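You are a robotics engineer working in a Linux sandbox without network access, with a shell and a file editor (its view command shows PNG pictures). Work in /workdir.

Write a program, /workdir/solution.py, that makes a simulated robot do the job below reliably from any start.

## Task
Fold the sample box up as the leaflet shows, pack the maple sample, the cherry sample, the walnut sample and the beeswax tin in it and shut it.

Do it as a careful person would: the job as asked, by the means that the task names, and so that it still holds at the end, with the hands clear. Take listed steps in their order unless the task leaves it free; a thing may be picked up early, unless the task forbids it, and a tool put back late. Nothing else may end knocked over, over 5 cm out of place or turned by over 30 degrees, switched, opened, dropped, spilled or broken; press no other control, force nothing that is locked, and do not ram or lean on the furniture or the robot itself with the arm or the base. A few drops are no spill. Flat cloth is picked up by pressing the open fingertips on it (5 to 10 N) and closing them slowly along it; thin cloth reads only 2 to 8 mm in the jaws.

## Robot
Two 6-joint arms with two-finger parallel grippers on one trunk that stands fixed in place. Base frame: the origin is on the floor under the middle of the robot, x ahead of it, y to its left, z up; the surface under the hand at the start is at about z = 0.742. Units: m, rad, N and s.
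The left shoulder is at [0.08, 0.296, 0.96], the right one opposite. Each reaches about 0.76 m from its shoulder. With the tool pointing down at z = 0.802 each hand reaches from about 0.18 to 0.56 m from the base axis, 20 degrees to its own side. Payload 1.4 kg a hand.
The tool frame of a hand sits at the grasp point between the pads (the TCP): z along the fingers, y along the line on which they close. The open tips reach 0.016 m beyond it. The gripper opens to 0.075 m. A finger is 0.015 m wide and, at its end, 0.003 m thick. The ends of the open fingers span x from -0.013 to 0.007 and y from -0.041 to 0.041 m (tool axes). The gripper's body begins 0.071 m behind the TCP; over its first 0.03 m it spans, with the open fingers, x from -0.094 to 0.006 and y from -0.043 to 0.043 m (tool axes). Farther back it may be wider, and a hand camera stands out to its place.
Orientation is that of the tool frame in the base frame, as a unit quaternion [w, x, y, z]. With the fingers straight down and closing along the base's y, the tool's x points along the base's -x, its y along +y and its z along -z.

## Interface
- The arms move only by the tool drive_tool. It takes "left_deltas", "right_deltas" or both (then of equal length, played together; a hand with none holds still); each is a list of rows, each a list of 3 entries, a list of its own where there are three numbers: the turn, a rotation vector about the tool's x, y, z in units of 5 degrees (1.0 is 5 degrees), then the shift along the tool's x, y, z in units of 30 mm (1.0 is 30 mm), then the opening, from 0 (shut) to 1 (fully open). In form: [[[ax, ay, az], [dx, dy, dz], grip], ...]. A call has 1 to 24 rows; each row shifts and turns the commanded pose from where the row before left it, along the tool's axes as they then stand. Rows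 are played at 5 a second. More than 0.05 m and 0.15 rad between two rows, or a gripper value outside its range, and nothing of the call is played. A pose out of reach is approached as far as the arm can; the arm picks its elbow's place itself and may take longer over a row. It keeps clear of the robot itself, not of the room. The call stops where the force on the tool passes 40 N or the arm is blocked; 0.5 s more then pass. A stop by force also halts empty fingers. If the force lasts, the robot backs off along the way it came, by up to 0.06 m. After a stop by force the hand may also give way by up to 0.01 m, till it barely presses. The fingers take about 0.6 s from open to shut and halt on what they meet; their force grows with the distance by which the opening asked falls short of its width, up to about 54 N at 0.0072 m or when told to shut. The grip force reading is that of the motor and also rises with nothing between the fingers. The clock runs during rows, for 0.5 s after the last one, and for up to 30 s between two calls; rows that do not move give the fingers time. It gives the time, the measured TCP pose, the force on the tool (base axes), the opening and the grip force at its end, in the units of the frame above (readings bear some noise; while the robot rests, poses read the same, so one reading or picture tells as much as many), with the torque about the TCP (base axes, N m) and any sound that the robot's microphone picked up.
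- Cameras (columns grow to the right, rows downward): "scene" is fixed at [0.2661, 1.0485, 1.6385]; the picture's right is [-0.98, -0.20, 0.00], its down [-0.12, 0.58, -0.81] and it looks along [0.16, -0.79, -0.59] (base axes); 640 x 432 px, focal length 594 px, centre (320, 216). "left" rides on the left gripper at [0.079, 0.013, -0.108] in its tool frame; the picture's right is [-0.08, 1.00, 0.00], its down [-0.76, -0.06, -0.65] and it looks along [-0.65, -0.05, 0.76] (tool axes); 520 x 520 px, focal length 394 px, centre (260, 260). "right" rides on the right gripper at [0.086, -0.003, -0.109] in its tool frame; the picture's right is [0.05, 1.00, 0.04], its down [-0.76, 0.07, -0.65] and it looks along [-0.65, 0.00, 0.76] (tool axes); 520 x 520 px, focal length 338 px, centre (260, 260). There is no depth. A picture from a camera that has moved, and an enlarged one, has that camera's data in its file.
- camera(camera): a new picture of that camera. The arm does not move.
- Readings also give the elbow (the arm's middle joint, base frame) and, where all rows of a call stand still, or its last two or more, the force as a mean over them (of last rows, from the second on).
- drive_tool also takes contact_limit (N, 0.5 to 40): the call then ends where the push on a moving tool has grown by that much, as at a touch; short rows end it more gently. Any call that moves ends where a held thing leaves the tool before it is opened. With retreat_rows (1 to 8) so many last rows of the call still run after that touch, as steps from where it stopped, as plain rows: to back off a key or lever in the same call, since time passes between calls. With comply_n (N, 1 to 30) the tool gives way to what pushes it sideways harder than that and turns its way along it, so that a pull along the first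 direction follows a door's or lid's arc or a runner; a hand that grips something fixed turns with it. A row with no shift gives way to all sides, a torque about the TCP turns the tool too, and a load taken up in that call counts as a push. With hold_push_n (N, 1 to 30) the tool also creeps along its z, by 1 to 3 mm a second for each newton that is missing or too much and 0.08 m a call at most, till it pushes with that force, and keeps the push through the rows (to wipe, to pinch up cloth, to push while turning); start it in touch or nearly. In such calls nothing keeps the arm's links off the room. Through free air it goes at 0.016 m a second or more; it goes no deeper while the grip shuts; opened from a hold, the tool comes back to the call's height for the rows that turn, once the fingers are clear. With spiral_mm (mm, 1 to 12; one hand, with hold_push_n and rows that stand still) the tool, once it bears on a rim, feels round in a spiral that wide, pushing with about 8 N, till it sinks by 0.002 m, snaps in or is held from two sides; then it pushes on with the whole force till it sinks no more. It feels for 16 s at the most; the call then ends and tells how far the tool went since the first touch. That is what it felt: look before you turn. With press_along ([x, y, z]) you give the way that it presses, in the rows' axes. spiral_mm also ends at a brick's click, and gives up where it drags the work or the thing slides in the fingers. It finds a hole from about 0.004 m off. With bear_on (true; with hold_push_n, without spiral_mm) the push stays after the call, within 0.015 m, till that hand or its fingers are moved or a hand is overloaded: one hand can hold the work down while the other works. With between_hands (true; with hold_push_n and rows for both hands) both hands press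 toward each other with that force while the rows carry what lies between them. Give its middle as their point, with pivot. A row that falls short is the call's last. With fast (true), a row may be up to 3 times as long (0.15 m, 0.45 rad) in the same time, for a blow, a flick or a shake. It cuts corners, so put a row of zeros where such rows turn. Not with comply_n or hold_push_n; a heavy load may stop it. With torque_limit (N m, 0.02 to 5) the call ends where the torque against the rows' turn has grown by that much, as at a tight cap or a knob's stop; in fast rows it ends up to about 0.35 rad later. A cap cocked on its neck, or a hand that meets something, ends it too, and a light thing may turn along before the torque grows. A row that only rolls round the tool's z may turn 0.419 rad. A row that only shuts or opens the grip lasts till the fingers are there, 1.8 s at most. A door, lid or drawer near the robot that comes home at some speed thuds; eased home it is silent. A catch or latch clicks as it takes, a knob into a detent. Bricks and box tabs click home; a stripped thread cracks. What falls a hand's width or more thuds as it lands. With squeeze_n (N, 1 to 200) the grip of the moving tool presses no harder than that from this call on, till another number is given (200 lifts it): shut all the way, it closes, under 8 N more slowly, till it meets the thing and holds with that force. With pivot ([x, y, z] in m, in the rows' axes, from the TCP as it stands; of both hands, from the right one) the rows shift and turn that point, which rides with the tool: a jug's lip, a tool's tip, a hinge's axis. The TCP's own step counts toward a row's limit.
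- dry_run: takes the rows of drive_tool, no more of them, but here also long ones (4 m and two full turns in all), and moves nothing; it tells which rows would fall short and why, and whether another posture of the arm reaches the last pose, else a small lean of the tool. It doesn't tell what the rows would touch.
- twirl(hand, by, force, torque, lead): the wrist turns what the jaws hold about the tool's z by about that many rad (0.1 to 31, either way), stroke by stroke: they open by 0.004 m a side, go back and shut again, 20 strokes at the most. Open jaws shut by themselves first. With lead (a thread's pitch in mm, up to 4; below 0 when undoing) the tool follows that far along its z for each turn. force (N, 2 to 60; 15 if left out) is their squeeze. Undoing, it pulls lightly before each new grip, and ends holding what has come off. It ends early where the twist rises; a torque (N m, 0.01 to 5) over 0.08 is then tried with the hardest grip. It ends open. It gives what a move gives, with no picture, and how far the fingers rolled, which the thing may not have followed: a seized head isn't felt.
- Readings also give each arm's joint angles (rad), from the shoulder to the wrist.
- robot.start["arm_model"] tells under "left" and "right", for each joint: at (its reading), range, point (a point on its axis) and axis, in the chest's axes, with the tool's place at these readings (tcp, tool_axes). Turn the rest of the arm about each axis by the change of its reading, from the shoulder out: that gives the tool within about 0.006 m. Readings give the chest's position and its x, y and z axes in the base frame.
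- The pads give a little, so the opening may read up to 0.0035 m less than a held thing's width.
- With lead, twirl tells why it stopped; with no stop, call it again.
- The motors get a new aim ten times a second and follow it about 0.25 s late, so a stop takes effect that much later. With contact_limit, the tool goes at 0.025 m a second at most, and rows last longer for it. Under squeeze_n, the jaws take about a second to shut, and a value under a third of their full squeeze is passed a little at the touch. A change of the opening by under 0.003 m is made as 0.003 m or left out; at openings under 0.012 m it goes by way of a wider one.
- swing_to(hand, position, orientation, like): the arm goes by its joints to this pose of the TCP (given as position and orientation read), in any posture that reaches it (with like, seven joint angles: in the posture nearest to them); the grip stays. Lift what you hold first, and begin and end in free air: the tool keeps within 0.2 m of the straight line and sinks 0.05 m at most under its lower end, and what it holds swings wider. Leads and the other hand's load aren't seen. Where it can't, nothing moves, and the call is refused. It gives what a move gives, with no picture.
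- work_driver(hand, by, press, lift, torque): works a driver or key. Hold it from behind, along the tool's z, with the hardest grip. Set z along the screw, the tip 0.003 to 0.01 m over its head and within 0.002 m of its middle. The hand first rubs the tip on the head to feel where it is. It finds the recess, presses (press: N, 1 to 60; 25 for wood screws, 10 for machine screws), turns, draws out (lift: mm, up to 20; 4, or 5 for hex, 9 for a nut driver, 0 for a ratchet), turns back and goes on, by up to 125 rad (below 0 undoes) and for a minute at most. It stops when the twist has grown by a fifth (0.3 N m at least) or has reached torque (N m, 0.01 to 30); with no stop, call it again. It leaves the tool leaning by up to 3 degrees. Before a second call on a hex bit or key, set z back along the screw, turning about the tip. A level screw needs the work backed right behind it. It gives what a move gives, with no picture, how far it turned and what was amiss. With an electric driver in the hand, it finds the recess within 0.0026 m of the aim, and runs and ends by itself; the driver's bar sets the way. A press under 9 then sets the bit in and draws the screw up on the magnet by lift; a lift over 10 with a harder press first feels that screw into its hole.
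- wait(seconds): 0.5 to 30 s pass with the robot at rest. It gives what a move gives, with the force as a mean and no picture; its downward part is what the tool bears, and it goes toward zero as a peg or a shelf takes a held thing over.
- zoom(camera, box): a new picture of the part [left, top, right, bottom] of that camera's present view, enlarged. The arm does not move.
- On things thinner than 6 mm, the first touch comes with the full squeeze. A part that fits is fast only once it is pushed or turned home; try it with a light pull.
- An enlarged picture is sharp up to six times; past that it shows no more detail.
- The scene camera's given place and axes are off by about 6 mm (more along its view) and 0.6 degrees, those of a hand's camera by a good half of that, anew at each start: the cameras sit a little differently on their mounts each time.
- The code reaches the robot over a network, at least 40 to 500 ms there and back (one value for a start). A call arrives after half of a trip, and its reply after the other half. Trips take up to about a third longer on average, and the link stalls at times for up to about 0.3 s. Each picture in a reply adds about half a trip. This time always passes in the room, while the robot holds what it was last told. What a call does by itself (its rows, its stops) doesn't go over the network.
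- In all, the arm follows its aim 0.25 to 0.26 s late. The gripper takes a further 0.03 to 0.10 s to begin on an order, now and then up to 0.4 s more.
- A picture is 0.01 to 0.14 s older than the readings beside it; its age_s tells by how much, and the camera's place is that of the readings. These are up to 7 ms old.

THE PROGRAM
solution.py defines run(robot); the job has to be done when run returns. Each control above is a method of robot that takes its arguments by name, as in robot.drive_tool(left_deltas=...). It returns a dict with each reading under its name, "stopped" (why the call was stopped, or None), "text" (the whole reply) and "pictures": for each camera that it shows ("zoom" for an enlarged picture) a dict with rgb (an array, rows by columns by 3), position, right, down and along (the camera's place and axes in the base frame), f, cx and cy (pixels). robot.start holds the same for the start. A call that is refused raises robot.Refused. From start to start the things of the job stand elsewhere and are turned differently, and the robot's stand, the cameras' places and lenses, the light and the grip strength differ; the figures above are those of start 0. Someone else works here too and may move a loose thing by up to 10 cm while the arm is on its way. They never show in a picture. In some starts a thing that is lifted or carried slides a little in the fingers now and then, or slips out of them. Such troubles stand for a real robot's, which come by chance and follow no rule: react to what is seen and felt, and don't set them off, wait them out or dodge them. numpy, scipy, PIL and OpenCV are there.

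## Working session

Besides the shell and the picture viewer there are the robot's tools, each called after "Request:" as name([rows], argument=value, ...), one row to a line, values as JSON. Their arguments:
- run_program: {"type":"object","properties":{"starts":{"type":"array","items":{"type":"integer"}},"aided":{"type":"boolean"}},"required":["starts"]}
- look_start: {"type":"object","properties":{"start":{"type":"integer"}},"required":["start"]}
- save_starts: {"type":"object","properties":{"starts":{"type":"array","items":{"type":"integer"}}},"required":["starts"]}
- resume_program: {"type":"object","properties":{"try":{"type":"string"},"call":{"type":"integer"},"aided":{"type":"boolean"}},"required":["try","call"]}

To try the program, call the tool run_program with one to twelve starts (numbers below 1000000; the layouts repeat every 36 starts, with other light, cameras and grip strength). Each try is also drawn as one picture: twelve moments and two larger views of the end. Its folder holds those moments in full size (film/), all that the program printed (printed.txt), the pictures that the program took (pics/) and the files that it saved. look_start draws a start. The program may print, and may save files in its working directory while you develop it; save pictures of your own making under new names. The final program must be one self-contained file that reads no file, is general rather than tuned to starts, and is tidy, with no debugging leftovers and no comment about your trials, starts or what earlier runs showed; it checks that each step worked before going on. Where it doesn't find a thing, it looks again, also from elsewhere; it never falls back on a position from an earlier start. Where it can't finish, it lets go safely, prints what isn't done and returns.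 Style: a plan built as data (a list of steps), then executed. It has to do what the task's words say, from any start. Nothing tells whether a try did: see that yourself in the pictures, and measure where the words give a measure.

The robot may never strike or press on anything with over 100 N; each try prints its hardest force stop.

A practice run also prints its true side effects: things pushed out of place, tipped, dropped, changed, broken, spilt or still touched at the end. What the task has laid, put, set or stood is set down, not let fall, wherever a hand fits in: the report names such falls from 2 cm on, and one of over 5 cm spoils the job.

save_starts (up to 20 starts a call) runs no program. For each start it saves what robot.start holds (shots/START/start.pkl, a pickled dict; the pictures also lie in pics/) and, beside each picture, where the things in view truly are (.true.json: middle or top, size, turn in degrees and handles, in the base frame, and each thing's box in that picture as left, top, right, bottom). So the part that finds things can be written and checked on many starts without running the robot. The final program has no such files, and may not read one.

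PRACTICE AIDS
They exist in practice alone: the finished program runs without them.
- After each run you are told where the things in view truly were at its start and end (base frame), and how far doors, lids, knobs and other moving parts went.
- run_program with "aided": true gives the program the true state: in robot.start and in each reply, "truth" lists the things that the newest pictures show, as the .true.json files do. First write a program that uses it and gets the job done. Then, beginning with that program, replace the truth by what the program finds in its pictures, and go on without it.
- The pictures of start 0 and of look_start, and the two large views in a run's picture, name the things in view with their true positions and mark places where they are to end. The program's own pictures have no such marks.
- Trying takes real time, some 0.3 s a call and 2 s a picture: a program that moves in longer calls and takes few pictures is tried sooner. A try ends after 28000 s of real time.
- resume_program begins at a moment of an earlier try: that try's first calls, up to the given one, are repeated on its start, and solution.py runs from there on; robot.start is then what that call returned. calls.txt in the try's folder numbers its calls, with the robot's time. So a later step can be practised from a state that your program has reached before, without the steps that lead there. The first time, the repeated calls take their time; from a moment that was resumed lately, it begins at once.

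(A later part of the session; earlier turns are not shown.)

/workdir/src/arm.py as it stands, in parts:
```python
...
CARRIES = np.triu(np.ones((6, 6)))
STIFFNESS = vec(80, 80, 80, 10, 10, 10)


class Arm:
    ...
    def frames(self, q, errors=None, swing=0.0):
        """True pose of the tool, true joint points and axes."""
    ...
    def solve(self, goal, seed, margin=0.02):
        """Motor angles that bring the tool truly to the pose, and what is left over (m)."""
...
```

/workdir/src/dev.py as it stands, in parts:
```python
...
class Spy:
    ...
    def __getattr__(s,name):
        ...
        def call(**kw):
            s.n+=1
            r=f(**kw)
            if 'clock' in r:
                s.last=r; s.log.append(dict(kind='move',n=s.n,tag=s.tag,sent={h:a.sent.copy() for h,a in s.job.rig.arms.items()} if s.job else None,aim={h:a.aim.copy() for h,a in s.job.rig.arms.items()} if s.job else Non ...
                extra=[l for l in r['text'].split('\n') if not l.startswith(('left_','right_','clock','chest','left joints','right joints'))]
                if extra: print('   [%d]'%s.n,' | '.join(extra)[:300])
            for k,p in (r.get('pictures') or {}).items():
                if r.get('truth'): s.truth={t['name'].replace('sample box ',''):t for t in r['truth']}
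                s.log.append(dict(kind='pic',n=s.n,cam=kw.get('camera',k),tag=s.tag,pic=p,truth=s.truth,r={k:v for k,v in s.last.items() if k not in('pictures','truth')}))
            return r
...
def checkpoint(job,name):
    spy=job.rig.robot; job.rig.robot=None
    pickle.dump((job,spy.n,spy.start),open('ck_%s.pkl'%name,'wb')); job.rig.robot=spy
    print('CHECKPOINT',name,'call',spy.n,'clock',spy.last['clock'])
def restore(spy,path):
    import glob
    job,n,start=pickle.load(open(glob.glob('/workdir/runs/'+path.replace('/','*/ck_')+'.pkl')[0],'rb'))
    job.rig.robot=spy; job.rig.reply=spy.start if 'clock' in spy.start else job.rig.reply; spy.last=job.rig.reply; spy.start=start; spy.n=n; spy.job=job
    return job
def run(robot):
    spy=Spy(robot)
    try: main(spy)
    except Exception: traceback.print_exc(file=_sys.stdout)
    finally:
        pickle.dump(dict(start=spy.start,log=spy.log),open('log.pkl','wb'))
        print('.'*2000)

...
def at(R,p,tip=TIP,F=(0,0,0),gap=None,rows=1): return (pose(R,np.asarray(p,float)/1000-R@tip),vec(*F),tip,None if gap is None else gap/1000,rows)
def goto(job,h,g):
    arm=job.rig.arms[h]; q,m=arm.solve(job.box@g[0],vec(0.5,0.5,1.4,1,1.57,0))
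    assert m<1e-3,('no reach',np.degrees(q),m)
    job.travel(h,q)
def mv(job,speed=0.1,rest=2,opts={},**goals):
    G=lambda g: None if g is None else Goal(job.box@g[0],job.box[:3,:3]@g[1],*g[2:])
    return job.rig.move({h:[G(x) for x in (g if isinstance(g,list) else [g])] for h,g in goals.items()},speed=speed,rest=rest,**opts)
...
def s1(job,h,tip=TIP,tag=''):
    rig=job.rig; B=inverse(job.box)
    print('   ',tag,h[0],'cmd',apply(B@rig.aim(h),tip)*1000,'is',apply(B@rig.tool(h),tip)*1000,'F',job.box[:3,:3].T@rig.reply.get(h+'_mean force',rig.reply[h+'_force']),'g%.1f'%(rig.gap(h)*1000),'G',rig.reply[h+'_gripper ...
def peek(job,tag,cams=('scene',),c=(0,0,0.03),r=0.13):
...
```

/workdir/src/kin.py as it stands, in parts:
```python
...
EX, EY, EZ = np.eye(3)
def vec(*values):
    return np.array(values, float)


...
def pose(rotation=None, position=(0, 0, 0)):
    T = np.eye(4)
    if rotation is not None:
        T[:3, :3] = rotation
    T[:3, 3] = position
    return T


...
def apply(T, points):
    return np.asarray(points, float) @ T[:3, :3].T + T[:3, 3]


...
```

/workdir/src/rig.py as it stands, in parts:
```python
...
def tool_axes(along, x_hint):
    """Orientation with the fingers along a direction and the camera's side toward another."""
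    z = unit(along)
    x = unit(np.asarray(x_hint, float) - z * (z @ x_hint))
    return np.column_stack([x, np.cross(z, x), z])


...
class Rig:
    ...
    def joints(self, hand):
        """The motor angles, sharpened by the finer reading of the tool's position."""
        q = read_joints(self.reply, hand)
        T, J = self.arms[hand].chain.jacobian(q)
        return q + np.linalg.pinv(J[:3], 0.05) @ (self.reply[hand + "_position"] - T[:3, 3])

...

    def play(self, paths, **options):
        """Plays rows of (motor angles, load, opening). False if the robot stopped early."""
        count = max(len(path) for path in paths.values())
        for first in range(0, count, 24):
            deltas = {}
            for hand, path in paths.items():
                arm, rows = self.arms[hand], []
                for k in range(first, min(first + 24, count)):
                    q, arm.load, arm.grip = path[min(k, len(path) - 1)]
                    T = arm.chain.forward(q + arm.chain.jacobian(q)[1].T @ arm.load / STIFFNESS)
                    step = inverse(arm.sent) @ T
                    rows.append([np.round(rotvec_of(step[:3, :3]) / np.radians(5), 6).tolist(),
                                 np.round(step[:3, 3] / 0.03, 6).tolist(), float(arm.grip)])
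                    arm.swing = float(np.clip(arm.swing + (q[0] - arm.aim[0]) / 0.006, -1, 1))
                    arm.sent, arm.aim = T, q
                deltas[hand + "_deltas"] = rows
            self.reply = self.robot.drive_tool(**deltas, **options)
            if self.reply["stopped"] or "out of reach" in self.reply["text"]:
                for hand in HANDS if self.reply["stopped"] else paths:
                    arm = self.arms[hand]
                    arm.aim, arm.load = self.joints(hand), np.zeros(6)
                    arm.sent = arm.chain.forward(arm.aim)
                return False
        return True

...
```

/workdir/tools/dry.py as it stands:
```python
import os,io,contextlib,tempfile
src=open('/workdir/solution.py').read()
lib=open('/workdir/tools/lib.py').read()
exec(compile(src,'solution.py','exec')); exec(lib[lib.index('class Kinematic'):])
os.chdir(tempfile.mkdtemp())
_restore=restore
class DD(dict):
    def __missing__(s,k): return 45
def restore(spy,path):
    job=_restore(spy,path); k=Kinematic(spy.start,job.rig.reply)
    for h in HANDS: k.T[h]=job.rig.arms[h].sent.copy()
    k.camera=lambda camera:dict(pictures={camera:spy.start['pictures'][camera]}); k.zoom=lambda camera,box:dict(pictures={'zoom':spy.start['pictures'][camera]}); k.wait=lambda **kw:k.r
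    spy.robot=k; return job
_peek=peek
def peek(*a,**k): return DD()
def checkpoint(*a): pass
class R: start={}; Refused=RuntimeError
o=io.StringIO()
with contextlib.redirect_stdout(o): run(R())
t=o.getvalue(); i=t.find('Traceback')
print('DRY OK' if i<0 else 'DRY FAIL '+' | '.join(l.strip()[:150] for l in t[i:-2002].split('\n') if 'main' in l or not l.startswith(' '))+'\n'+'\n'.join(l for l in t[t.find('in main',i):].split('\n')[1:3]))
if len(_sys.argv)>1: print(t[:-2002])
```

```bash
cd /workdir && ./out 60
```

```text
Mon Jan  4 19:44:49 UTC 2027
/workdir/runs/025_start2
   in [89.8 20.   3.1] out [153.6  20.1   0.4] g63.8 G0.0 F [-2.3  0.1 14.9] T-0.35 [65] down:  box [0.418, -0.097, 0.737] -157.0 tilt 0
   in [93.3 20.4  3. ] out [150.6  20.4   0.6] g57.4 G10.1 F [ 1.5  1.1 18.6] T0.71 [67] sq:  box [0.417, -0.097, 0.737] -157.0 tilt 0
   in [96.1 21.1  1.4] out [153.4  21.1  -0.4] g57.4 G9.4 F [ 2.   1.3 24.7] T0.98 [69] sq2:  box [0.417, -0.097, 0.737] -157.0 tilt 0
   in [92.5 19.7  2.8] out [149.   19.7   7. ] g56.6 G14.1 F [ 2.3 -0.7 25.4] T0.99 [71] 8: rs=7.9 box [0.417, -0.097, 0.737] -157.0 tilt 0
   in [91.3 19.   2.7] out [146.5  19.1  13.7] g56.2 G12.2 F [ 3.3 -1.2 24.4] T0.98 [73] 16: rs=16.1 box [0.417, -0.097, 0.737] -157.0 tilt 0
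   in [90.4 18.6  2.2] out [143.6  18.8  19.4] g55.9 G13.0 F [ 3.6 -0.7 25.2] T0.93 [75] 24: rs=23.9 box [0.417, -0.097, 0.737] -157.0 tilt 0
   in [97.4 16.6  2.8] out [139.3  16.8  23.4] g46.7 G15.1 F [-2.8 -0.4 22.7] T0.57 [77] 32: rs=28.8 box [0.418, -0.097, 0.737] -157.0 tilt 0
   in [96.4 18.1  2.1] out [136.2  18.2  26.6] g46.7 G15.3 F [ 3.1  0.7 23.8] T0.67 [79] 38: rs=34.1 box [0.418, -0.097, 0.737] -157.0 tilt 0
   in [97.6 20.1  3.1] out [150.1  19.9  35.8] g61.9 G0.0 F [ 2.2 -1.1  5.8] T0.10 [81] open: rs=12.4 box [0.418, -0.097, 0.737] -157.0 tilt 0
   in [93.6 20.8 38.2] out [160.4  20.8  62.6] g71.1 G0.1 F [-2.6  0.6 -0.3] T-0.03 [83] away: rs=12.4 box [0.422, -0.096, 0.737] -157.0 tilt 0
[85] 20s: rs=12.4 box [0.422, -0.096, 0.737] -157.0 tilt 0
   [86] left hand out of reach, approached as far as the arm can: row 10 (row 10: the arm would meet the other arm; short by 0.019 m and 0.052 rad)
Traceback (most recent call last):
  File "solution.py", line 808, in run
    try: main(spy)
         ~~~~^^^^^
  File "solution.py", line 879, in main
    goto(job,'left',at(RL,(30,-50,40))); mv(job,left=[at(RL,(30,-50,2)),at(RL,(30,-50,2),F=(0,0,-12))])
    ~~~~^^^^^^^^^^^^^^^^^^^^^^^^^^^^^^^
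  File "solution.py", line 819, in goto
    job.travel(h,q)
    ~~~~~~~~~~^^^^^
  File "solution.py", line 702, in travel
    raise Failure(f"the {hand} arm finds no free way")
sol.Failure: the left arm finds no free way
```

```bash
cd /workdir && python3 - <<'E'
s=open('src/dev.py').read()
s=s.replace("def restore(spy,path):","def restore(spy,path,later=None):")
s=s.replace("spy.job=job\n    return job","""spy.job=job
    if later:
        r,n=later.split(':'); spy.n=int(n); e=[e for e in pickle.load(open(glob.glob('/workdir/runs/'+r+'*/log.pkl')[0],'rb'))['log'] if e['kind']=='move' and e['n']<=int(n)][-1]
        job.rig.reply=spy.last=e['r']
        for h,a in job.rig.arms.items(): a.sent=e['sent'][h]; a.aim=e['aim'][h]; a.grip=e.get('grip',{}).get(h,min(1,e['r'][h+'_finger_gap']/.075)); a.load=e.get('load',{}).get(h,np.zeros(6))
    return job""")
s=s.replace("sent={h:a.sent.copy()","grip={h:a.grip for h,a in s.job.rig.arms.items()} if s.job else None,load={h:a.load for h,a in s.job.rig.arms.items()} if s.job else None,sent={h:a.sent.copy()")
open('src/dev.py','w').write(s)
s=open('tools/dry.py').read()
s=s.replace("def restore(spy,path):\n    job=_restore(spy,path)","def restore(spy,*a):\n    job=_restore(spy,*a)")
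open('tools/dry.py','w').write(s)
E
cat > exp/e7.py <<'E'
def main(spy):
    job=restore(spy,'018/near','025:85'); rig=job.rig; h='right'
    job.box=job.box@pose(None,(-0.004,0,0))
    def go(T,t='',**k): mv(job,**{h:T},speed=0.05,**k); s1(job,h)
    S=lambda t:peek(job,t,(h,))
    R=tool_axes((-0.3,0,-1),EY)
    go(at(R,(160,20,70))); go(at(R,(165,60,40),gap=0),opts=dict(squeeze_n=200))
    RL=tool_axes((0.35,0.45,-1),-EY)
    goto(job,'left',at(RL,(50,-50,40))); mv(job,left=[at(RL,(50,-50,2)),at(RL,(50,-50,2),F=(0,0,-14))])
    checkpoint(job,'away')
    P=lambda a,r,f=3:at(R,(96.5+4+r*np.cos(np.radians(a)),30,r*np.sin(np.radians(a))),F=(-f*np.sin(np.radians(a)),0,f*np.cos(np.radians(a))))
    go([at(R,(160,30,0))]); S('beside')
    go([at(R,(149,30,1),F=(-3,0,0))]); S('in')
    go([at(R,(146,30,10),F=(-4,0,2))]); S('in')
    go([at(R,(138,30,20),F=(-4,0,2))]); S('in')
    for top in (70,90,105,120,135):
        go([P(top-20,38),P(top,38)]); S('push%d'%top)
        go([P(top-20,38,0),P(top-45,42,0)]); S('rel')
        if top in(120,): spy.wait(seconds=20); S('20s')
    checkpoint(job,'end')
E
./mk e7 d
```

```text
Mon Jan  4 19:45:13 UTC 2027
DRY OK
```

Request:
resume_program(try="025_start2", call=85, aided=true)

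```text
start 2: the program ran to its end; ended at 244 s after 34 calls; force stops 0; side effects: sample box is still touched; picture: runs/026_start2/film.png
truly, at the start (base frame, m): sample box middle [0.441, -0.019, 0.737], turned -159.0 degrees; maple sample middle [0.522, 0.287, 0.744], turned 90.0 degrees; sample box inside top [0.442, -0.02, 0.739], turned -159.0 degrees; cherry sample middle [0.386, 0.282, 0.744], turned -52.0 degrees; walnut sample middle [0.685, 0.321, 0.744], turned 93.0 degrees; beeswax tin middle [0.312, -0.243, 0.745], turned -84.0 degrees; sample box right side middle [0.327, -0.062, 0.737], turned to 0.0 degrees (shut 90.0, open 0.0); sample box right front ear middle [0.289, 0.039, 0.737], turned to -0.0 degrees (shut 90.0, open 0.0); sample box inner wall middle [0.383, 0.135, 0.737], turned to -0.0 degrees (shut 90.0, open 0.0); sample box wall top middle [0.393, 0.109, 0.737], turned to -0.0 degrees (shut 90.0, open 0.0); sample box right back ear middle [0.365, -0.162, 0.737], turned to 0.0 degrees (shut 90.0, open 0.0); sample box front wall middle [0.403, 0.082, 0.737], turned to -0.0 degrees (shut 90.0, open 0.0); sample box left front ear middle [0.517, 0.125, 0.737], turned to -0.0 degrees (shut 90.0, open 0.0); sample box back wall middle [0.479, -0.119, 0.737], turned to -0.0 degrees (shut 90.0, open 0.0); sample box right lid wing middle [0.412, -0.257, 0.737], turned to 0.0 degrees (shut 90.0, open 0.0); sample box left side middle [0.555, 0.025, 0.737], turned to 0.0 degrees (shut 90.0, open 0.0)
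truly, at the end (base frame, m): sample box middle [0.428, -0.087, 0.737], turned -151.0 degrees; maple sample middle [0.522, 0.287, 0.744], turned 90.0 degrees; sample box inside top [0.429, -0.088, 0.739], turned -151.0 degrees; cherry sample middle [0.386, 0.282, 0.744], turned -52.0 degrees; walnut sample middle [0.685, 0.321, 0.744], turned 93.0 degrees; beeswax tin middle [0.301, -0.251, 0.745], turned -94.0 degrees; sample box right side middle [0.323, -0.144, 0.746], turned to 20.3 degrees (shut 90.0, open 0.0); sample box front wall middle [0.377, 0.008, 0.737], turned to 0.0 degrees (shut 90.0, open 0.0); sample box right front ear middle [0.271, -0.05, 0.746], turned to 0.0 degrees (shut 90.0, open 0.0); sample box wall top middle [0.363, 0.033, 0.737], turned to 0.0 degrees (shut 90.0, open 0.0); sample box right back ear middle [0.374, -0.238, 0.746], turned to 0.0 degrees (shut 90.0, open 0.0); sample box inner wall middle [0.35, 0.058, 0.737], turned to -0.0 degrees (shut 90.0, open 0.0); sample box back wall middle [0.48, -0.181, 0.737], turned to -0.0 degrees (shut 90.0, open 0.0); sample box left front ear middle [0.484, 0.066, 0.737], turned to 0.0 degrees (shut 90.0, open 0.0); sample box left side middle [0.536, -0.028, 0.737], turned to 0.0 degrees (shut 90.0, open 0.0); sample box right lid wing middle [0.432, -0.327, 0.737], turned to 0.0 degrees (shut 90.0, open 0.0)
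truly, parts that move: sample box right side turns from 90 (shut) to 0 (open) degrees: 0 at the start, 0 to 45.4 on the way, 20.3 at the end; sample box right front ear turns from 90 (shut) to 0 (open) degrees: -0 at the start, -0 to -0 on the way, 0 at the end; sample box inner wall turns from 90 (shut) to 0 (open) degrees: -0 at the start, -0 to -0 on the way, -0 at the end; sample box wall top turns from 90 (shut) to 0 (open) degrees: -0 at the start, -0 to -0 on the way, 0 at the end; sample box right back ear turns from 90 (shut) to 0 (open) degrees: 0 at the start, 0 to 0 on the way, 0 at the end; sample box front wall turns from 90 (shut) to 0 (open) degrees: -0 at the start, -0 to -0 on the way, 0 at the end; sample box left front ear turns from 90 (shut) to 0 (open) degrees: -0 at the start, -0 to -0 on the way, 0 at the end; sample box back wall turns from 90 (shut) to 0 (open) degrees: -0 at the start, -0 to -0 on the way, -0 at the end
0.3 -0.1 -0.1]
[113] rel: rs=20.3 box [0.428, -0.087, 0.737] -151.0 tilt 0
[115] 20s: rs=20.3 box [0.428, -0.087, 0.737] -151.0 tilt 0
     r cmd [73.6 30.  26.9] is [64.8 26.5 29.6] F [ 3.2 -0.5  1. ] g0.0 G 37.7 dR [-0.7  2.3  0.2]
[117] push135: rs=20.3 box [0.428, -0.087, 0.737] -151.0 tilt 0
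     r cmd [100.5  30.   42. ] is [100.2  31.5  41.4] F [-3.7  0.4 -2.2] g0.0 G 38.0 dR [-0.5  0.1 -0.1]
[119] rel: rs=20.3 box [0.428, -0.087, 0.737] -151.0 tilt 0
CHECKPOINT end call 119 clock 243.1
................................................................................................................................................................................................................................................................................................................................................................................................................................................................................................................................................................................................................................................................................................................................................................................................................................................................................................................................................................................................................................................................................................................................................................................................................................................................................................................................................................................................................................................................................................................................................................................................................................................................................................................................................................................................................................................................................................................................................................................................................................................................................
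```

```bash
cd /workdir && ./out 60
```

```text
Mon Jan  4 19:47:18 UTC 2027
/workdir/runs/026_start2
     r cmd [160.  20.  70.] is [160.5  19.6  69.4] F [-2.8 -0.4 -0.1] g71.1 G 0.0 dR [-0.4 -0.4  0.2]
     r cmd [165.  60.  40.] is [164.9  59.4  41.4] F [-1.3 -1.2  1.7] g0.0 G 38.1 dR [0.2 0.1 0.1]
CHECKPOINT away call 89 clock 187.4
     r cmd [160.  30.   0.] is [164.1  32.2   1.7] F [3.5 1.3 4.8] g0.0 G 38.0 dR [ 0.1 -0.3 -0. ]
[91] beside: rs=12.4 box [0.422, -0.096, 0.737] -157.0 tilt 0
     r cmd [149.  30.   1.] is [146.7  28.6   3.5] F [ 5.3 -0.   1.9] g0.0 G 37.7 dR [-0.1  0.9  0.1]
[93] in: rs=11.6 box [0.423, -0.095, 0.737] -157.0 tilt 0
     r cmd [146.  30.  10.] is [143.2  28.4  12. ] F [ 3.5 -0.5 -3.4] g0.0 G 37.1 dR [-0.1  1.1  0.1]
[95] in: rs=21.3 box [0.423, -0.095, 0.737] -156.0 tilt 0
     r cmd [138.  30.  20.] is [140.3  29.1  19. ] F [ 4.1 -0.8 -4. ] g0.0 G 37.0 dR [ 0.2  0.2 -0.1]
[97] in: rs=30 box [0.423, -0.095, 0.737] -156.0 tilt 0
     r cmd [113.5  30.   35.7] is [131.2  30.   30.1] F [ 7.4  0.1 -1. ] g0.0 G 37.1 dR [ 0.1 -3.  -0.4]
[99] push70: rs=45.4 box [0.424, -0.094, 0.737] -156.0 tilt 0
     r cmd [138.6  30.   17.8] is [143.8  30.8  17.6] F [-0.5  0.9  1.8] g0.0 G 37.1 dR [-0.2 -0.7 -0.1]
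[101] rel: rs=21.5 box [0.424, -0.094, 0.737] -156.0 tilt 0
     r cmd [100.5  30.   38. ] is [125.2  34.   30.6] F [8.8 0.7 1.2] g0.0 G 37.6 dR [ 0.8 -4.4 -0.8]
[103] push90: rs=39.6 box [0.428, -0.087, 0.737] -151.0 tilt 0
     r cmd [130.2  30.   29.7] is [132.3  30.7  28.3] F [-3.3  0.2 -1.7] g0.0 G 37.3 dR [-0.3 -0.3 -0.1]
[105] rel: rs=20.3 box [0.429, -0.087, 0.737] -151.0 tilt 0
     r cmd [90.7 30.  36.7] is [70.  25.2 46.6] F [ 3.1 -0.4  0.5] g0.0 G 37.7 dR [-0.7  4.8  0.3]
[107] push105: rs=20.3 box [0.429, -0.087, 0.737] -151.0 tilt 0
     r cmd [121.5  30.   36.4] is [122.2  31.5  35.4] F [-2.7  0.5 -0.9] g0.0 G 37.4 dR [-0.  -0.2  0.2]
[109] rel: rs=20.3 box [0.429, -0.087, 0.737] -151.0 tilt 0
     r cmd [81.5 30.  32.9] is [66.5 25.3 39.5] F [ 2.9 -0.   0.8] g0.0 G 37.8 dR [-0.4  3.8  0.7]
[111] push120: rs=20.3 box [0.428, -0.087, 0.737] -151.0 tilt 0
     r cmd [111.4  30.   40.6] is [111.5  31.2  39.3] F [-3.   0.5 -1.4] g0.0 G 37.3 dR [-0.3 -0.1 -0.1]
[113] rel: rs=20.3 box [0.428, -0.087, 0.737] -151.0 tilt 0
[115] 20s: rs=20.3 box [0.428, -0.087, 0.737] -151.0 tilt 0
     r cmd [73.6 30.  26.9] is [64.8 26.5 29.6] F [ 3.2 -0.5  1. ] g0.0 G 37.7 dR [-0.7  2.3  0.2]
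[117] push135: rs=20.3 box [0.428, -0.087, 0.737] -151.0 tilt 0
     r cmd [100.5  30.   42. ] is [100.2  31.5  41.4] F [-3.7  0.4 -2.2] g0.0 G 38.0 dR [-0.5  0.1 -0.1]
[119] rel: rs=20.3 box [0.428, -0.087, 0.737] -151.0 tilt 0
CHECKPOINT end call 119 clock 243.1
```

```bash
cd /workdir && cat > exp/e7.py <<'E'
def main(spy):
    job=restore(spy,'026/away','026:97'); rig=job.rig; h='right'
    job.box=job.box@pose(None,(-0.002,0,0))
    def go(T,t='',**k): mv(job,**{h:T},speed=0.05,**k); s1(job,h)
    S=lambda t:peek(job,t,(h,))
    R=tool_axes((-0.3,0,-1),EY)
    def P(a,f=2.5):
        c,s=np.cos(np.radians(a)),np.sin(np.radians(a))
        return at(R,(96.5+3+51*c+1.5*s-6*min(c,0),30,51*s-1.5*c-6*(1 if c>0 else s)),F=(-f*s-(0.5*f*c if c>0 else 0),0,f*c))
    now=30
    for top in (60,90,110,130,150):
        go([P(a) for a in range(now+10,top+1,10)]); S('push%d'%top)
        now=top-30
        go([P(a,0) for a in range(top-10,now-1,-10)]); S('rel')
        g=P(now,0); g[0][0,3]+=0.015; go(g); S('off')
        if top in(130,): spy.wait(seconds=20); S('20s')
    checkpoint(job,'end')
E
./mk e7 d
```

```text
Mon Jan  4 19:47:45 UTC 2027
DRY OK
```

Request:
resume_program(try="026_start2", call=97, aided=true)

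```text
start 2: the program ran to its end; ended at 254 s after 32 calls; force stops 0; side effects: sample box is still touched; picture: runs/027_start2/film.png
truly, at the start (base frame, m): sample box middle [0.441, -0.019, 0.737], turned -159.0 degrees; maple sample middle [0.522, 0.287, 0.744], turned 90.0 degrees; sample box inside top [0.442, -0.02, 0.739], turned -159.0 degrees; cherry sample middle [0.386, 0.282, 0.744], turned -52.0 degrees; walnut sample middle [0.685, 0.321, 0.744], turned 93.0 degrees; beeswax tin middle [0.312, -0.243, 0.745], turned -84.0 degrees; sample box right side middle [0.327, -0.062, 0.737], turned to 0.0 degrees (shut 90.0, open 0.0); sample box right front ear middle [0.289, 0.039, 0.737], turned to -0.0 degrees (shut 90.0, open 0.0); sample box inner wall middle [0.383, 0.135, 0.737], turned to -0.0 degrees (shut 90.0, open 0.0); sample box wall top middle [0.393, 0.109, 0.737], turned to -0.0 degrees (shut 90.0, open 0.0); sample box right back ear middle [0.365, -0.162, 0.737], turned to 0.0 degrees (shut 90.0, open 0.0); sample box front wall middle [0.403, 0.082, 0.737], turned to -0.0 degrees (shut 90.0, open 0.0); sample box left front ear middle [0.517, 0.125, 0.737], turned to -0.0 degrees (shut 90.0, open 0.0); sample box back wall middle [0.479, -0.119, 0.737], turned to -0.0 degrees (shut 90.0, open 0.0); sample box right lid wing middle [0.412, -0.257, 0.737], turned to 0.0 degrees (shut 90.0, open 0.0); sample box left side middle [0.555, 0.025, 0.737], turned to 0.0 degrees (shut 90.0, open 0.0)
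truly, at the end (base frame, m): sample box middle [0.423, -0.095, 0.737], turned -156.0 degrees; maple sample middle [0.522, 0.287, 0.744], turned 90.0 degrees; sample box inside top [0.424, -0.096, 0.739], turned -156.0 degrees; cherry sample middle [0.386, 0.282, 0.744], turned -52.0 degrees; walnut sample middle [0.685, 0.321, 0.744], turned 93.0 degrees; beeswax tin middle [0.301, -0.251, 0.745], turned -94.0 degrees; sample box right side middle [0.312, -0.143, 0.745], turned to 16.8 degrees (shut 90.0, open 0.0); sample box front wall middle [0.38, 0.004, 0.737], turned to 0.0 degrees (shut 90.0, open 0.0); sample box wall top middle [0.368, 0.03, 0.737], turned to 0.0 degrees (shut 90.0, open 0.0); sample box right front ear middle [0.269, -0.044, 0.745], turned to 0.0 degrees (shut 90.0, open 0.0); sample box right back ear middle [0.355, -0.241, 0.745], turned to 0.0 degrees (shut 90.0, open 0.0); sample box inner wall middle [0.357, 0.056, 0.737], turned to -0.0 degrees (shut 90.0, open 0.0); sample box back wall middle [0.466, -0.193, 0.737], turned to -0.0 degrees (shut 90.0, open 0.0); sample box left front ear middle [0.492, 0.053, 0.737], turned to 0.0 degrees (shut 90.0, open 0.0); sample box left side middle [0.535, -0.046, 0.737], turned to 0.0 degrees (shut 90.0, open 0.0); sample box right lid wing middle [0.406, -0.334, 0.737], turned to 0.0 degrees (shut 90.0, open 0.0)
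truly, parts that move: sample box right side turns from 90 (shut) to 0 (open) degrees: 0 at the start, 0 to 42.1 on the way, 16.8 at the end; sample box right front ear turns from 90 (shut) to 0 (open) degrees: -0 at the start, -0 to -0 on the way, 0 at the end; sample box inner wall turns from 90 (shut) to 0 (open) degrees: -0 at the start, -0 to -0 on the way, -0 at the end; sample box wall top turns from 90 (shut) to 0 (open) degrees: -0 at the start, -0 to -0 on the way, 0 at the end; sample box right back ear turns from 90 (shut) to 0 (open) degrees: 0 at the start, 0 to 0 on the way, 0 at the end; sample box front wall turns from 90 (shut) to 0 (open) degrees: -0 at the start, -0 to -0 on the way, 0 at the end; sample box left front ear turns from 90 (shut) to 0 (open) degrees: -0 at the start, -0 to -0 on the way, 0 at the end; sample box back wall turns from 90 (shut) to 0 (open) degrees: -0 at the start, -0 to -0 on the way, -0 at the end
7 26.9 27.8] is [62.7 26.1 27.8] F [5.1 0.3 4. ] g0.0 G 38.1 dR [ 0.  -0.   0.1]
[125] push150: rs=16.8 box [0.423, -0.095, 0.737] -156.0 tilt 0
     r cmd [78.3 30.  39.7] is [72.8 28.7 35.9] F [-3.3 -0.4 -1.7] g0.0 G 37.4 dR [-0.4  0.7  0.2]
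[127] rel: rs=16.8 box [0.423, -0.095, 0.737] -156.0 tilt 0
     r cmd [93.3 30.  39.7] is [88.5 31.6 35.5] F [-1.7 -0.1 -1.4] g0.0 G 37.4 dR [-0.4  0.3 -0.1]
[129] off: rs=16.8 box [0.423, -0.095, 0.737] -156.0 tilt 0
CHECKPOINT end call 129 clock 253.8
................................................................................................................................................................................................................................................................................................................................................................................................................................................................................................................................................................................................................................................................................................................................................................................................................................................................................................................................................................................................................................................................................................................................................................................................................................................................................................................................................................................................................................................................................................................................................................................................................................................................................................................................................................................................................................................................................................................................................................................................................................................................................
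```

```bash
cd /workdir && ./out 60
```

```text
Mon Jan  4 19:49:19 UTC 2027
/workdir/runs/027_start2
     r cmd [126.3  30.   37.4] is [137.   28.7  31.3] F [ 4.1 -0.2 -4.6] g0.0 G 37.4 dR [-0.1 -1.6 -0.2]
[99] push60: rs=42.1 box [0.423, -0.094, 0.737] -156.0 tilt 0
     r cmd [144.4  30.   18.2] is [144.   28.8  19.5] F [-1.3  0.6  1.9] g0.0 G 37.8 dR [-0.5  0.2  0. ]
[101] rel: rs=17.4 box [0.423, -0.094, 0.737] -156.0 tilt 0
     r cmd [159.4  30.   18.2] is [160.3  29.5  17.2] F [-2.2  0.6 -1.2] g0.0 G 38.0 dR [-0.4 -0.3 -0. ]
[103] off: rs=16.8 box [0.423, -0.094, 0.737] -156.0 tilt 0
     r cmd [101.  30.  45.] is [82.2 25.4 55.4] F [ 2.9 -0.3  0.6] g0.0 G 37.7 dR [-0.3  4.8  0.3]
[105] push90: rs=16.8 box [0.423, -0.095, 0.737] -156.0 tilt 0
     r cmd [126.3  30.   37.4] is [127.4  32.2  36.3] F [-3.   0.6 -1.4] g0.0 G 37.7 dR [ 0.   0.1 -0.2]
[107] rel: rs=16.8 box [0.423, -0.095, 0.737] -156.0 tilt 0
     r cmd [141.3  30.   37.4] is [142.3  30.5  35.3] F [-2.7  0.3 -0.8] g0.0 G 37.6 dR [-0.  -0.2 -0.1]
[109] off: rs=16.8 box [0.423, -0.095, 0.737] -156.0 tilt 0
     r cmd [85.5 30.  42.8] is [70.3 25.6 50.2] F [ 3.3 -0.4  0.7] g0.0 G 37.4 dR [-0.4  3.8  0.6]
[111] push110: rs=16.8 box [0.423, -0.095, 0.737] -156.0 tilt 0
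     r cmd [109.8  30.   44. ] is [110.2  31.6  42.2] F [-2.6  0.4 -1.2] g0.0 G 37.5 dR [ 0.1 -0.4  0. ]
[113] rel: rs=16.8 box [0.423, -0.095, 0.737] -156.0 tilt 0
     r cmd [124.8  30.   44. ] is [125.4  30.3  42.8] F [-3.   0.4 -1.2] g0.0 G 37.4 dR [-0.1 -0.4  0.1]
[115] off: rs=16.8 box [0.423, -0.095, 0.737] -156.0 tilt 0
     r cmd [71.7 30.  35.4] is [63.1 26.  38.7] F [ 3.9 -0.1  0.4] g0.0 G 37.7 dR [-0.5  2.2  0.3]
[117] push130: rs=16.8 box [0.423, -0.095, 0.737] -156.0 tilt 0
     r cmd [93.2 30.  44.6] is [93.1 31.3 42.5] F [-2.8  0.4 -1.3] g0.0 G 37.7 dR [-0.2 -0.1  0. ]
[119] rel: rs=16.8 box [0.423, -0.095, 0.737] -156.0 tilt 0
     r cmd [108.2  30.   44.6] is [108.9  31.6  42.5] F [-2.9  0.7 -1. ] g0.0 G 37.5 dR [-0.3 -0.3  0.1]
[121] off: rs=16.8 box [0.423, -0.095, 0.737] -156.0 tilt 0
[123] 20s: rs=16.8 box [0.423, -0.095, 0.737] -156.0 tilt 0
   [124] right hand out of reach, approached as far as the arm can: row 7 (row 7: the arm would meet the other arm; short by 0.003 m and 0.0 rad)
     r cmd [62.7 26.9 27.8] is [62.7 26.1 27.8] F [5.1 0.3 4. ] g0.0 G 38.1 dR [ 0.  -0.   0.1]
[125] push150: rs=16.8 box [0.423, -0.095, 0.737] -156.0 tilt 0
     r cmd [78.3 30.  39.7] is [72.8 28.7 35.9] F [-3.3 -0.4 -1.7] g0.0 G 37.4 dR [-0.4  0.7  0.2]
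[127] rel: rs=16.8 box [0.423, -0.095, 0.737] -156.0 tilt 0
     r cmd [93.3 30.  39.7] is [88.5 31.6 35.5] F [-1.7 -0.1 -1.4] g0.0 G 37.4 dR [-0.4  0.3 -0.1]
[129] off: rs=16.8 box [0.423, -0.095, 0.737] -156.0 tilt 0
CHECKPOINT end call 129 clock 253.8
```

```bash
cd /workdir && python3 - <<'E'
s=open('src/rig.py').read()
s=s.replace("    def play(",'''    def push(self, hand, point):
        """The force that a point of the tool exerts, from how far the joints trail their command."""
        chain, q = self.arms[hand].chain, self.joints(hand)
        T, points, axes = chain.frames(q)
        torques = STIFFNESS * (chain.solve(self.arms[hand].sent, q)[0] - q)
        levers = np.cross(axes, apply(T, point) - points)
        return np.linalg.lstsq(levers / FRICTION[:, None], torques / FRICTION, rcond=None)[0]

    def play(''')
open('src/rig.py','w').write(s)
s=open('src/arm.py').read()
s=s.replace("STIFFNESS = vec(80, 80, 80, 10, 10, 10)","STIFFNESS = vec(80, 80, 80, 10, 10, 10)\nFRICTION = vec(0.3, 0.8, 0.8, 0.07, 0.07, 0.07)")
open('src/arm.py','w').write(s)
s=open('src/dev.py').read()
s=s.replace("'G',rig.reply","'push',job.box[:3,:3].T@rig.push(h,tip),'G',rig.reply")
open('src/dev.py','w').write(s)
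E
cat > exp/e7.py <<'E'
def main(spy):
    job=restore(spy,'026/away','026:97'); rig=job.rig; h='right'
    job.box=job.box@pose(None,(-0.002,0,0))
    def go(T,t='',**k): mv(job,**{h:T},speed=0.05,**k); s1(job,h)
    S=lambda t:peek(job,t,(h,))['right side']
    R=tool_axes((-0.3,0,-1),EY)
    def P(a,f=4):
        c,s=np.cos(np.radians(a)),np.sin(np.radians(a))
        return at(R,(96.5+3+51*c+1.5*s-8*min(c,0),30,51*s-1.5*c-8*(1 if c>0 else s)),F=(-f*s-(0.3*f*c if c>0 else 0),0,f*c))
    now=30
    for top in (70,95,120,140):
        go([P(a) for a in np.linspace(now+5,top,6)]); got=S('push%d'%top)
        now=got*0.6-6
        go([P(a,0) for a in np.linspace(got-10,now,4)]); now=S('rel')
        g=P(now,0); g[0][0,3]+=0.012; go(g); now=S('off')
        if top in(120,): spy.wait(seconds=20); S('20s')
        go(P(now,0)); checkpoint(job,str(top))
E
./mk e7 d
```

```text
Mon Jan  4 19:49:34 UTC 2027
DRY OK
```

Request:
resume_program(try="026_start2", call=97, aided=true)

```text
start 2: the program ran to its end; ended at 260 s after 30 calls; force stops 0; side effects: sample box is still touched; picture: runs/028_start2/film.png
truly, at the start (base frame, m): sample box middle [0.441, -0.019, 0.737], turned -159.0 degrees; maple sample middle [0.522, 0.287, 0.744], turned 90.0 degrees; sample box inside top [0.442, -0.02, 0.739], turned -159.0 degrees; cherry sample middle [0.386, 0.282, 0.744], turned -52.0 degrees; walnut sample middle [0.685, 0.321, 0.744], turned 93.0 degrees; beeswax tin middle [0.312, -0.243, 0.745], turned -84.0 degrees; sample box right side middle [0.327, -0.062, 0.737], turned to 0.0 degrees (shut 90.0, open 0.0); sample box right front ear middle [0.289, 0.039, 0.737], turned to -0.0 degrees (shut 90.0, open 0.0); sample box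 inner wall middle [0.383, 0.135, 0.737], turned to -0.0 degrees (shut 90.0, open 0.0); sample box wall top middle [0.393, 0.109, 0.737], turned to -0.0 degrees (shut 90.0, open 0.0); sample box right back ear middle [0.365, -0.162, 0.737], turned to 0.0 degrees (shut 90.0, open 0.0); sample box front wall middle [0.403, 0.082, 0.737], turned to -0.0 degrees (shut 90.0, open 0.0); sample box left front ear middle [0.517, 0.125, 0.737], turned to -0.0 degrees (shut 90.0, open 0.0); sample box back wall middle [0.479, -0.119, 0.737], turned to -0.0 degrees (shut 90.0, open 0.0); sample box right lid wing middle [0.412, -0.257, 0.737], turned to 0.0 degrees (shut 90.0, open 0.0); sample box left side middle [0.555, 0.025, 0.737], turned to 0.0 degrees (shut 90.0, open 0.0)
truly, at the end (base frame, m): sample box middle [0.424, -0.093, 0.737], turned -156.0 degrees; maple sample middle [0.522, 0.287, 0.744], turned 90.0 degrees; sample box inside top [0.425, -0.095, 0.739], turned -156.0 degrees; cherry sample middle [0.386, 0.282, 0.744], turned -52.0 degrees; walnut sample middle [0.685, 0.321, 0.744], turned 93.0 degrees; beeswax tin middle [0.301, -0.251, 0.745], turned -94.0 degrees; sample box right side middle [0.319, -0.141, 0.755], turned to 43.5 degrees (shut 90.0, open 0.0); sample box front wall middle [0.38, 0.004, 0.737], turned to 0.0 degrees (shut 90.0, open 0.0); sample box right front ear middle [0.275, -0.043, 0.755], turned to 0.0 degrees (shut 90.0, open 0.0); sample box right back ear middle [0.364, -0.238, 0.755], turned to 0.0 degrees (shut 90.0, open 0.0); sample box wall top middle [0.368, 0.031, 0.737], turned to 0.0 degrees (shut 90.0, open 0.0); sample box inner wall middle [0.356, 0.056, 0.737], turned to -0.0 degrees (shut 90.0, open 0.0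); sample box back wall middle [0.469, -0.191, 0.737], turned to 0.0 degrees (shut 90.0, open 0.0); sample box left front ear middle [0.491, 0.055, 0.737], turned to 0.0 degrees (shut 90.0, open 0.0); sample box left side middle [0.535, -0.043, 0.737], turned to 0.0 degrees (shut 90.0, open 0.0); sample box right lid wing middle [0.41, -0.333, 0.737], turned to 0.0 degrees (shut 90.0, open 0.0)
truly, parts that move: sample box right side turns from 90 (shut) to 0 (open) degrees: 0 at the start, 0 to 119.8 on the way, 43.5 at the end; sample box right front ear turns from 90 (shut) to 0 (open) degrees: -0 at the start, -0 to -0 on the way, 0 at the end; sample box inner wall turns from 90 (shut) to 0 (open) degrees: -0 at the start, -0 to -0 on the way, -0 at the end; sample box wall top turns from 90 (shut) to 0 (open) degrees: -0 at the start, -0 to -0 on the way, 0 at the end; sample box right back ear turns from 90 (shut) to 0 (open) degrees: 0 at the start, 0 to 0 on the way, 0 at the end; sample box front wall turns from 90 (shut) to 0 (open) degrees: -0 at the start, -0 to -0 on the way, 0 at the end; sample box left front ear turns from 90 (shut) to 0 (open) degrees: -0 at the start, -0 to -0 on the way, 0 at the end; sample box back wall turns from 90 (shut) to 0 (open) degrees: -0 at the start, -0 to -0 on the way, 0 at the end
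.5  30.1  24.9] F [-1.4  1.5  3.2] g0.0 push [ 1.1 -0.2  0.4] G 37.5 dR [-0.4  2.4  0.2]
[124] rel: rs=28.6 box [0.424, -0.093, 0.737] -156.0 tilt 0
     r cmd [157.   30.   15.1] is [149.1  30.2  19.5] F [-2.9  0.5 -0.1] g0.0 push [ 1.2 -0.3  1.2] G 37.2 dR [-0.2  1.7  0.2]
[126] off: rs=43.5 box [0.424, -0.093, 0.737] -156.0 tilt 0
     r cmd [137.5  30.   26. ] is [139.7  29.1  27.1] F [ 2.2 -0.7 -0.3] g0.0 push [-0.9  0.8 -3.7] G 37.4 dR [ 0.1  0.3 -0.1]
CHECKPOINT 140 call 127 clock 260.3
.............................................................................................................................................................................................................................................................................................................................................................................................................................................................................................................................................................................................................................................................................................................................................................................................................................................................................................................................................................................................................................................................................................................................................................................................................................................................................................................................................................................................................................................................................................................................................................................................................................................................................................................................................................................................................................................................................................................................................................................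...................................................................................................
```

```bash
cd /workdir && ./out 60
```

```text
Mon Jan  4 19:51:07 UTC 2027
/workdir/runs/028_start2
     r cmd [118.4  30.   39.4] is [121.3  29.7  38.9] F [ 7.1 -0.1  0.2] g0.0 push [-4.5  0.4 -1.1] G 37.2 dR [0.4 0.2 0. ]
[99] push70: rs=62.5 box [0.424, -0.094, 0.737] -156.0 tilt 0
     r cmd [143.8  30.   17.4] is [144.1  29.4  18.5] F [-1.3  0.9  0.8] g0.0 push [-0.4  0.5 -0.6] G 37.4 dR [-0.5  0.  -0.1]
[101] rel: rs=29.9 box [0.424, -0.094, 0.737] -156.0 tilt 0
     r cmd [156.5  30.   16.1] is [157.6  29.7  14.8] F [-1.9  0.5 -0.5] g0.0 push [ 0.3 -0.1  1.8] G 37.9 dR [-0.3 -0.4  0.2]
[103] off: rs=29.9 box [0.424, -0.094, 0.737] -156.0 tilt 0
     r cmd [144.5  30.   16.1] is [146.5  27.8  16. ] F [ 2.7 -0.6  1.1] g0.0 push [-0.4  0.8 -1.8] G 37.6 dR [-0.4  0.1  0.2]
CHECKPOINT 70 call 104 clock 205.7
     r cmd [97.2 30.  43. ] is [97.8 26.8 44.3] F [ 7.1 -0.1  1.8] g0.0 push [-4.2  0.9 -2.5] G 38.0 dR [-0.3  0.6  0.5]
[106] push95: rs=90.5 box [0.424, -0.093, 0.737] -156.0 tilt 0
     r cmd [134.5  30.   29.1] is [136.   30.6  28.4] F [-0.4  0.5 -0. ] g0.0 push [ 0.5 -0.3  2.5] G 37.4 dR [-0.4 -0.3 -0.2]
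[108] rel: rs=46.4 box [0.424, -0.093, 0.737] -156.0 tilt 0
     r cmd [147.8  30.   27.9] is [149.1  30.5  25.8] F [-2.5  0.2 -1. ] g0.0 push [ 1.2 -0.7  4.8] G 37.7 dR [-0.5 -0.4 -0. ]
[110] off: rs=46.4 box [0.424, -0.093, 0.737] -156.0 tilt 0
     r cmd [135.8  30.   27.9] is [138.5  28.   27.3] F [ 2.7 -0.2  0.8] g0.0 push [-0.1  0.6 -0.7] G 37.7 dR [-0.4 -0.1  0.1]
CHECKPOINT 95 call 111 clock 216.0
     r cmd [79.3 30.  38. ] is [76.  26.7 41.2] F [ 5.9 -0.3  2.9] g0.0 push [-3.2  0.8 -4.2] G 37.9 dR [-0.4  1.6 -0. ]
[113] push120: rs=119.8 box [0.424, -0.093, 0.737] -156.0 tilt 0
     r cmd [121.7  30.   37.9] is [123.5  31.   36.5] F [-2.3  0.5 -1.2] g0.0 push [ 0.7 -0.4  2.7] G 37.3 dR [-0.2 -0.3  0.1]
[115] rel: rs=63.1 box [0.424, -0.093, 0.737] -156.0 tilt 0
     r cmd [135.9  30.   36.8] is [136.9  30.8  36. ] F [-2.5 -0.  -1.7] g0.0 push [ 0.8 -0.4  3.2] G 37.7 dR [-0.3 -0.2  0.2]
[117] off: rs=63.1 box [0.424, -0.093, 0.737] -156.0 tilt 0
[119] 20s: rs=63.1 box [0.424, -0.093, 0.737] -156.0 tilt 0
     r cmd [123.9  30.   36.8] is [126.2  28.7  37. ] F [ 2.3 -0.2  0.7] g0.0 push [-0.   0.5 -0.7] G 38.3 dR [-0.3  0.1  0.2]
CHECKPOINT 120 call 120 clock 248.4
     r cmd [67.5 30.  28.8] is [59.7 24.5 31.4] F [ 2.7 -0.1  1.6] g0.0 push [-1.1  0.6 -2.5] G 37.2 dR [-0.8  2.   0.9]
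[122] push140: rs=63.1 box [0.424, -0.093, 0.737] -156.0 tilt 0
     r cmd [143.6  30.   17.6] is [132.5  30.1  24.9] F [-1.4  1.5  3.2] g0.0 push [ 1.1 -0.2  0.4] G 37.5 dR [-0.4  2.4  0.2]
[124] rel: rs=28.6 box [0.424, -0.093, 0.737] -156.0 tilt 0
     r cmd [157.   30.   15.1] is [149.1  30.2  19.5] F [-2.9  0.5 -0.1] g0.0 push [ 1.2 -0.3  1.2] G 37.2 dR [-0.2  1.7  0.2]
[126] off: rs=43.5 box [0.424, -0.093, 0.737] -156.0 tilt 0
     r cmd [137.5  30.   26. ] is [139.7  29.1  27.1] F [ 2.2 -0.7 -0.3] g0.0 push [-0.9  0.8 -3.7] G 37.4 dR [ 0.1  0.3 -0.1]
CHECKPOINT 140 call 127 clock 260.3
```

```bash
cd /workdir
cat > exp/e7.py <<'E'
def main(spy):
    job=restore(spy,'028/120'); rig=job.rig; h='right'
    def go(T,t='',**k): mv(job,**{h:T},speed=0.05,**k); s1(job,h)
    S=lambda t:peek(job,t,(h,)).get('right side')
    RL=tool_axes((0.35,0.45,-1),-EY); mv(job,left=[at(RL,(50,-50,2)),at(RL,(50,-50,12)),at(RL,(-10,-40,12)),at(RL,(-10,-40,2)),at(RL,(-10,-40,2),F=(0,0,-16))])
    R=tool_axes((-0.4,0,-1),EY)
    def P(a,f=5,r=38):
        c,s=np.cos(np.radians(a)),np.sin(np.radians(a))
        return at(R,(96.5+r*c+4.5*s,0,r*s-3.5*c),F=(-f*s,0,f*c))
    go([at(R,(135,30,37)),at(R,(135,0,34))]); checkpoint(job,'ready')
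    for top,hold in ((118,30),(140,0),(160,0),(175,0)):
        go([at(R,(120,0,34))]+[P(a) for a in np.linspace(85,top,6)]); got=S('push%d'%top)
        if hold: spy.wait(seconds=hold); S('held')
        go([P(a,0) for a in np.linspace(top-10,80,4)]+[at(R,(135,0,34))]); now=S('off')
    checkpoint(job,'end')
E
./mk e7 d
```

```text
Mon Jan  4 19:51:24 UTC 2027
DRY OK
```

Request:
resume_program(try="028_start2", call=120, aided=true)

```text
start 2: the program ran to its end; ended at 318 s after 20 calls; force stops 0; side effects: sample box is still touched; sample box right side is still touched; picture: runs/029_start2/film.png
truly, at the start (base frame, m): sample box middle [0.441, -0.019, 0.737], turned -159.0 degrees; maple sample middle [0.522, 0.287, 0.744], turned 90.0 degrees; sample box inside top [0.442, -0.02, 0.739], turned -159.0 degrees; cherry sample middle [0.386, 0.282, 0.744], turned -52.0 degrees; walnut sample middle [0.685, 0.321, 0.744], turned 93.0 degrees; beeswax tin middle [0.312, -0.243, 0.745], turned -84.0 degrees; sample box right side middle [0.327, -0.062, 0.737], turned to 0.0 degrees (shut 90.0, open 0.0); sample box right front ear middle [0.289, 0.039, 0.737], turned to -0.0 degrees (shut 90.0, open 0.0); sample box inner wall middle [0.383, 0.135, 0.737], turned to -0.0 degrees (shut 90.0, open 0.0); sample box wall top middle [0.393, 0.109, 0.737], turned to -0.0 degrees (shut 90.0, open 0.0); sample box right back ear middle [0.365, -0.162, 0.737], turned to 0.0 degrees (shut 90.0, open 0.0); sample box front wall middle [0.403, 0.082, 0.737], turned to -0.0 degrees (shut 90.0, open 0.0); sample box left front ear middle [0.517, 0.125, 0.737], turned to -0.0 degrees (shut 90.0, open 0.0); sample box back wall middle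 [0.479, -0.119, 0.737], turned to -0.0 degrees (shut 90.0, open 0.0); sample box right lid wing middle [0.412, -0.257, 0.737], turned to 0.0 degrees (shut 90.0, open 0.0); sample box left side middle [0.555, 0.025, 0.737], turned to 0.0 degrees (shut 90.0, open 0.0)
truly, at the end (base frame, m): sample box middle [0.424, -0.093, 0.737], turned -156.0 degrees; sample box inside top [0.425, -0.095, 0.739], turned -156.0 degrees; cherry sample middle [0.386, 0.282, 0.744], turned -52.0 degrees; walnut sample middle [0.685, 0.321, 0.744], turned 93.0 degrees; beeswax tin middle [0.301, -0.251, 0.745], turned -94.0 degrees; sample box right side middle [0.319, -0.141, 0.755], turned to 42.6 degrees (shut 90.0, open 0.0); sample box front wall middle [0.38, 0.004, 0.737], turned to 0.0 degrees (shut 90.0, open 0.0); sample box wall top middle [0.368, 0.031, 0.737], turned to 0.0 degrees (shut 90.0, open 0.0); sample box right front ear middle [0.275, -0.043, 0.755], turned to 0.0 degrees (shut 90.0, open 0.0); sample box right back ear middle [0.363, -0.238, 0.755], turned to 0.0 degrees (shut 90.0, open 0.0); sample box inner wall middle [0.356, 0.056, 0.737], turned to -0.0 degrees (shut 90.0, open 0.0); sample box left side middle [0.535, -0.043, 0.737], turned to 0.0 degrees (shut 90.0, open 0.0); sample box back wall middle [0.469, -0.191, 0.737], turned to 0.0 degrees (shut 90.0, open 0.0); sample box left back ear middle [0.579, -0.14, 0.737], turned to 0.0 degrees (shut 90.0, open 0.0); sample box right lid wing middle [0.411, -0.333, 0.737], turned to 0.0 degrees (shut 90.0, open 0.0); sample box lid middle [0.511, -0.284, 0.737], turned to -0.0 degrees (shut 90.0, open 0.0)
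truly, parts that move: sample box right side turns from 90 (shut) to 0 (open) degrees: 0 at the start, 0 to 119.8 on the way, 42.6 at the end; sample box right front ear turns from 90 (shut) to 0 (open) degrees: -0 at the start, -0 to -0 on the way, 0 at the end; sample box inner wall turns from 90 (shut) to 0 (open) degrees: -0 at the start, -0 to -0 on the way, -0 at the end; sample box wall top turns from 90 (shut) to 0 (open) degrees: -0 at the start, -0 to -0 on the way, 0 at the end; sample box right back ear turns from 90 (shut) to 0 (open) degrees: 0 at the start, 0 to 0 on the way, 0 at the end; sample box front wall turns from 90 (shut) to 0 (open) degrees: -0 at the start, -0 to -0 on the way, 0 at the end; sample box left front ear turns from 90 (shut) to 0 (open) degrees: -0 at the start, -0 to -0 on the way, 0 at the end; sample box back wall turns from 90 (shut) to 0 (open) degrees: -0 at the start, -0 to -0 on the way, 0 at the end
 -0.1  1.4] G 37.3 dR [-0.4  1.2  0.2]
[136] off: rs=43.1 box [0.424, -0.093, 0.737] -156.0 tilt 0
     r cmd [59.  -0.   6.8] is [72.1 -3.5  3.8] F [4.6 0.1 8.2] g0.0 push [-2.6  1.5 -7.7] G 37.6 dR [-0.7 -2.2  0.5]
[138] push175: rs=49 box [0.424, -0.093, 0.737] -156.0 tilt 0
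     r cmd [135.   0.  34.] is [129.4  -1.   36.7] F [-4.   0.3 -1.5] g0.0 push [ 1.8 -0.2  2.4] G 37.1 dR [-0.6  1.3  0.3]
[140] off: rs=42.6 box [0.424, -0.093, 0.737] -156.0 tilt 0
CHECKPOINT end call 140 clock 317.3
................................................................................................................................................................................................................................................................................................................................................................................................................................................................................................................................................................................................................................................................................................................................................................................................................................................................................................................................................................................................................................................................................................................................................................................................................................................................................................................................................................................................................................................................................................................................................................................................................................................................................................................................................................................................................................................................................................................................................................................................................................................................................
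```

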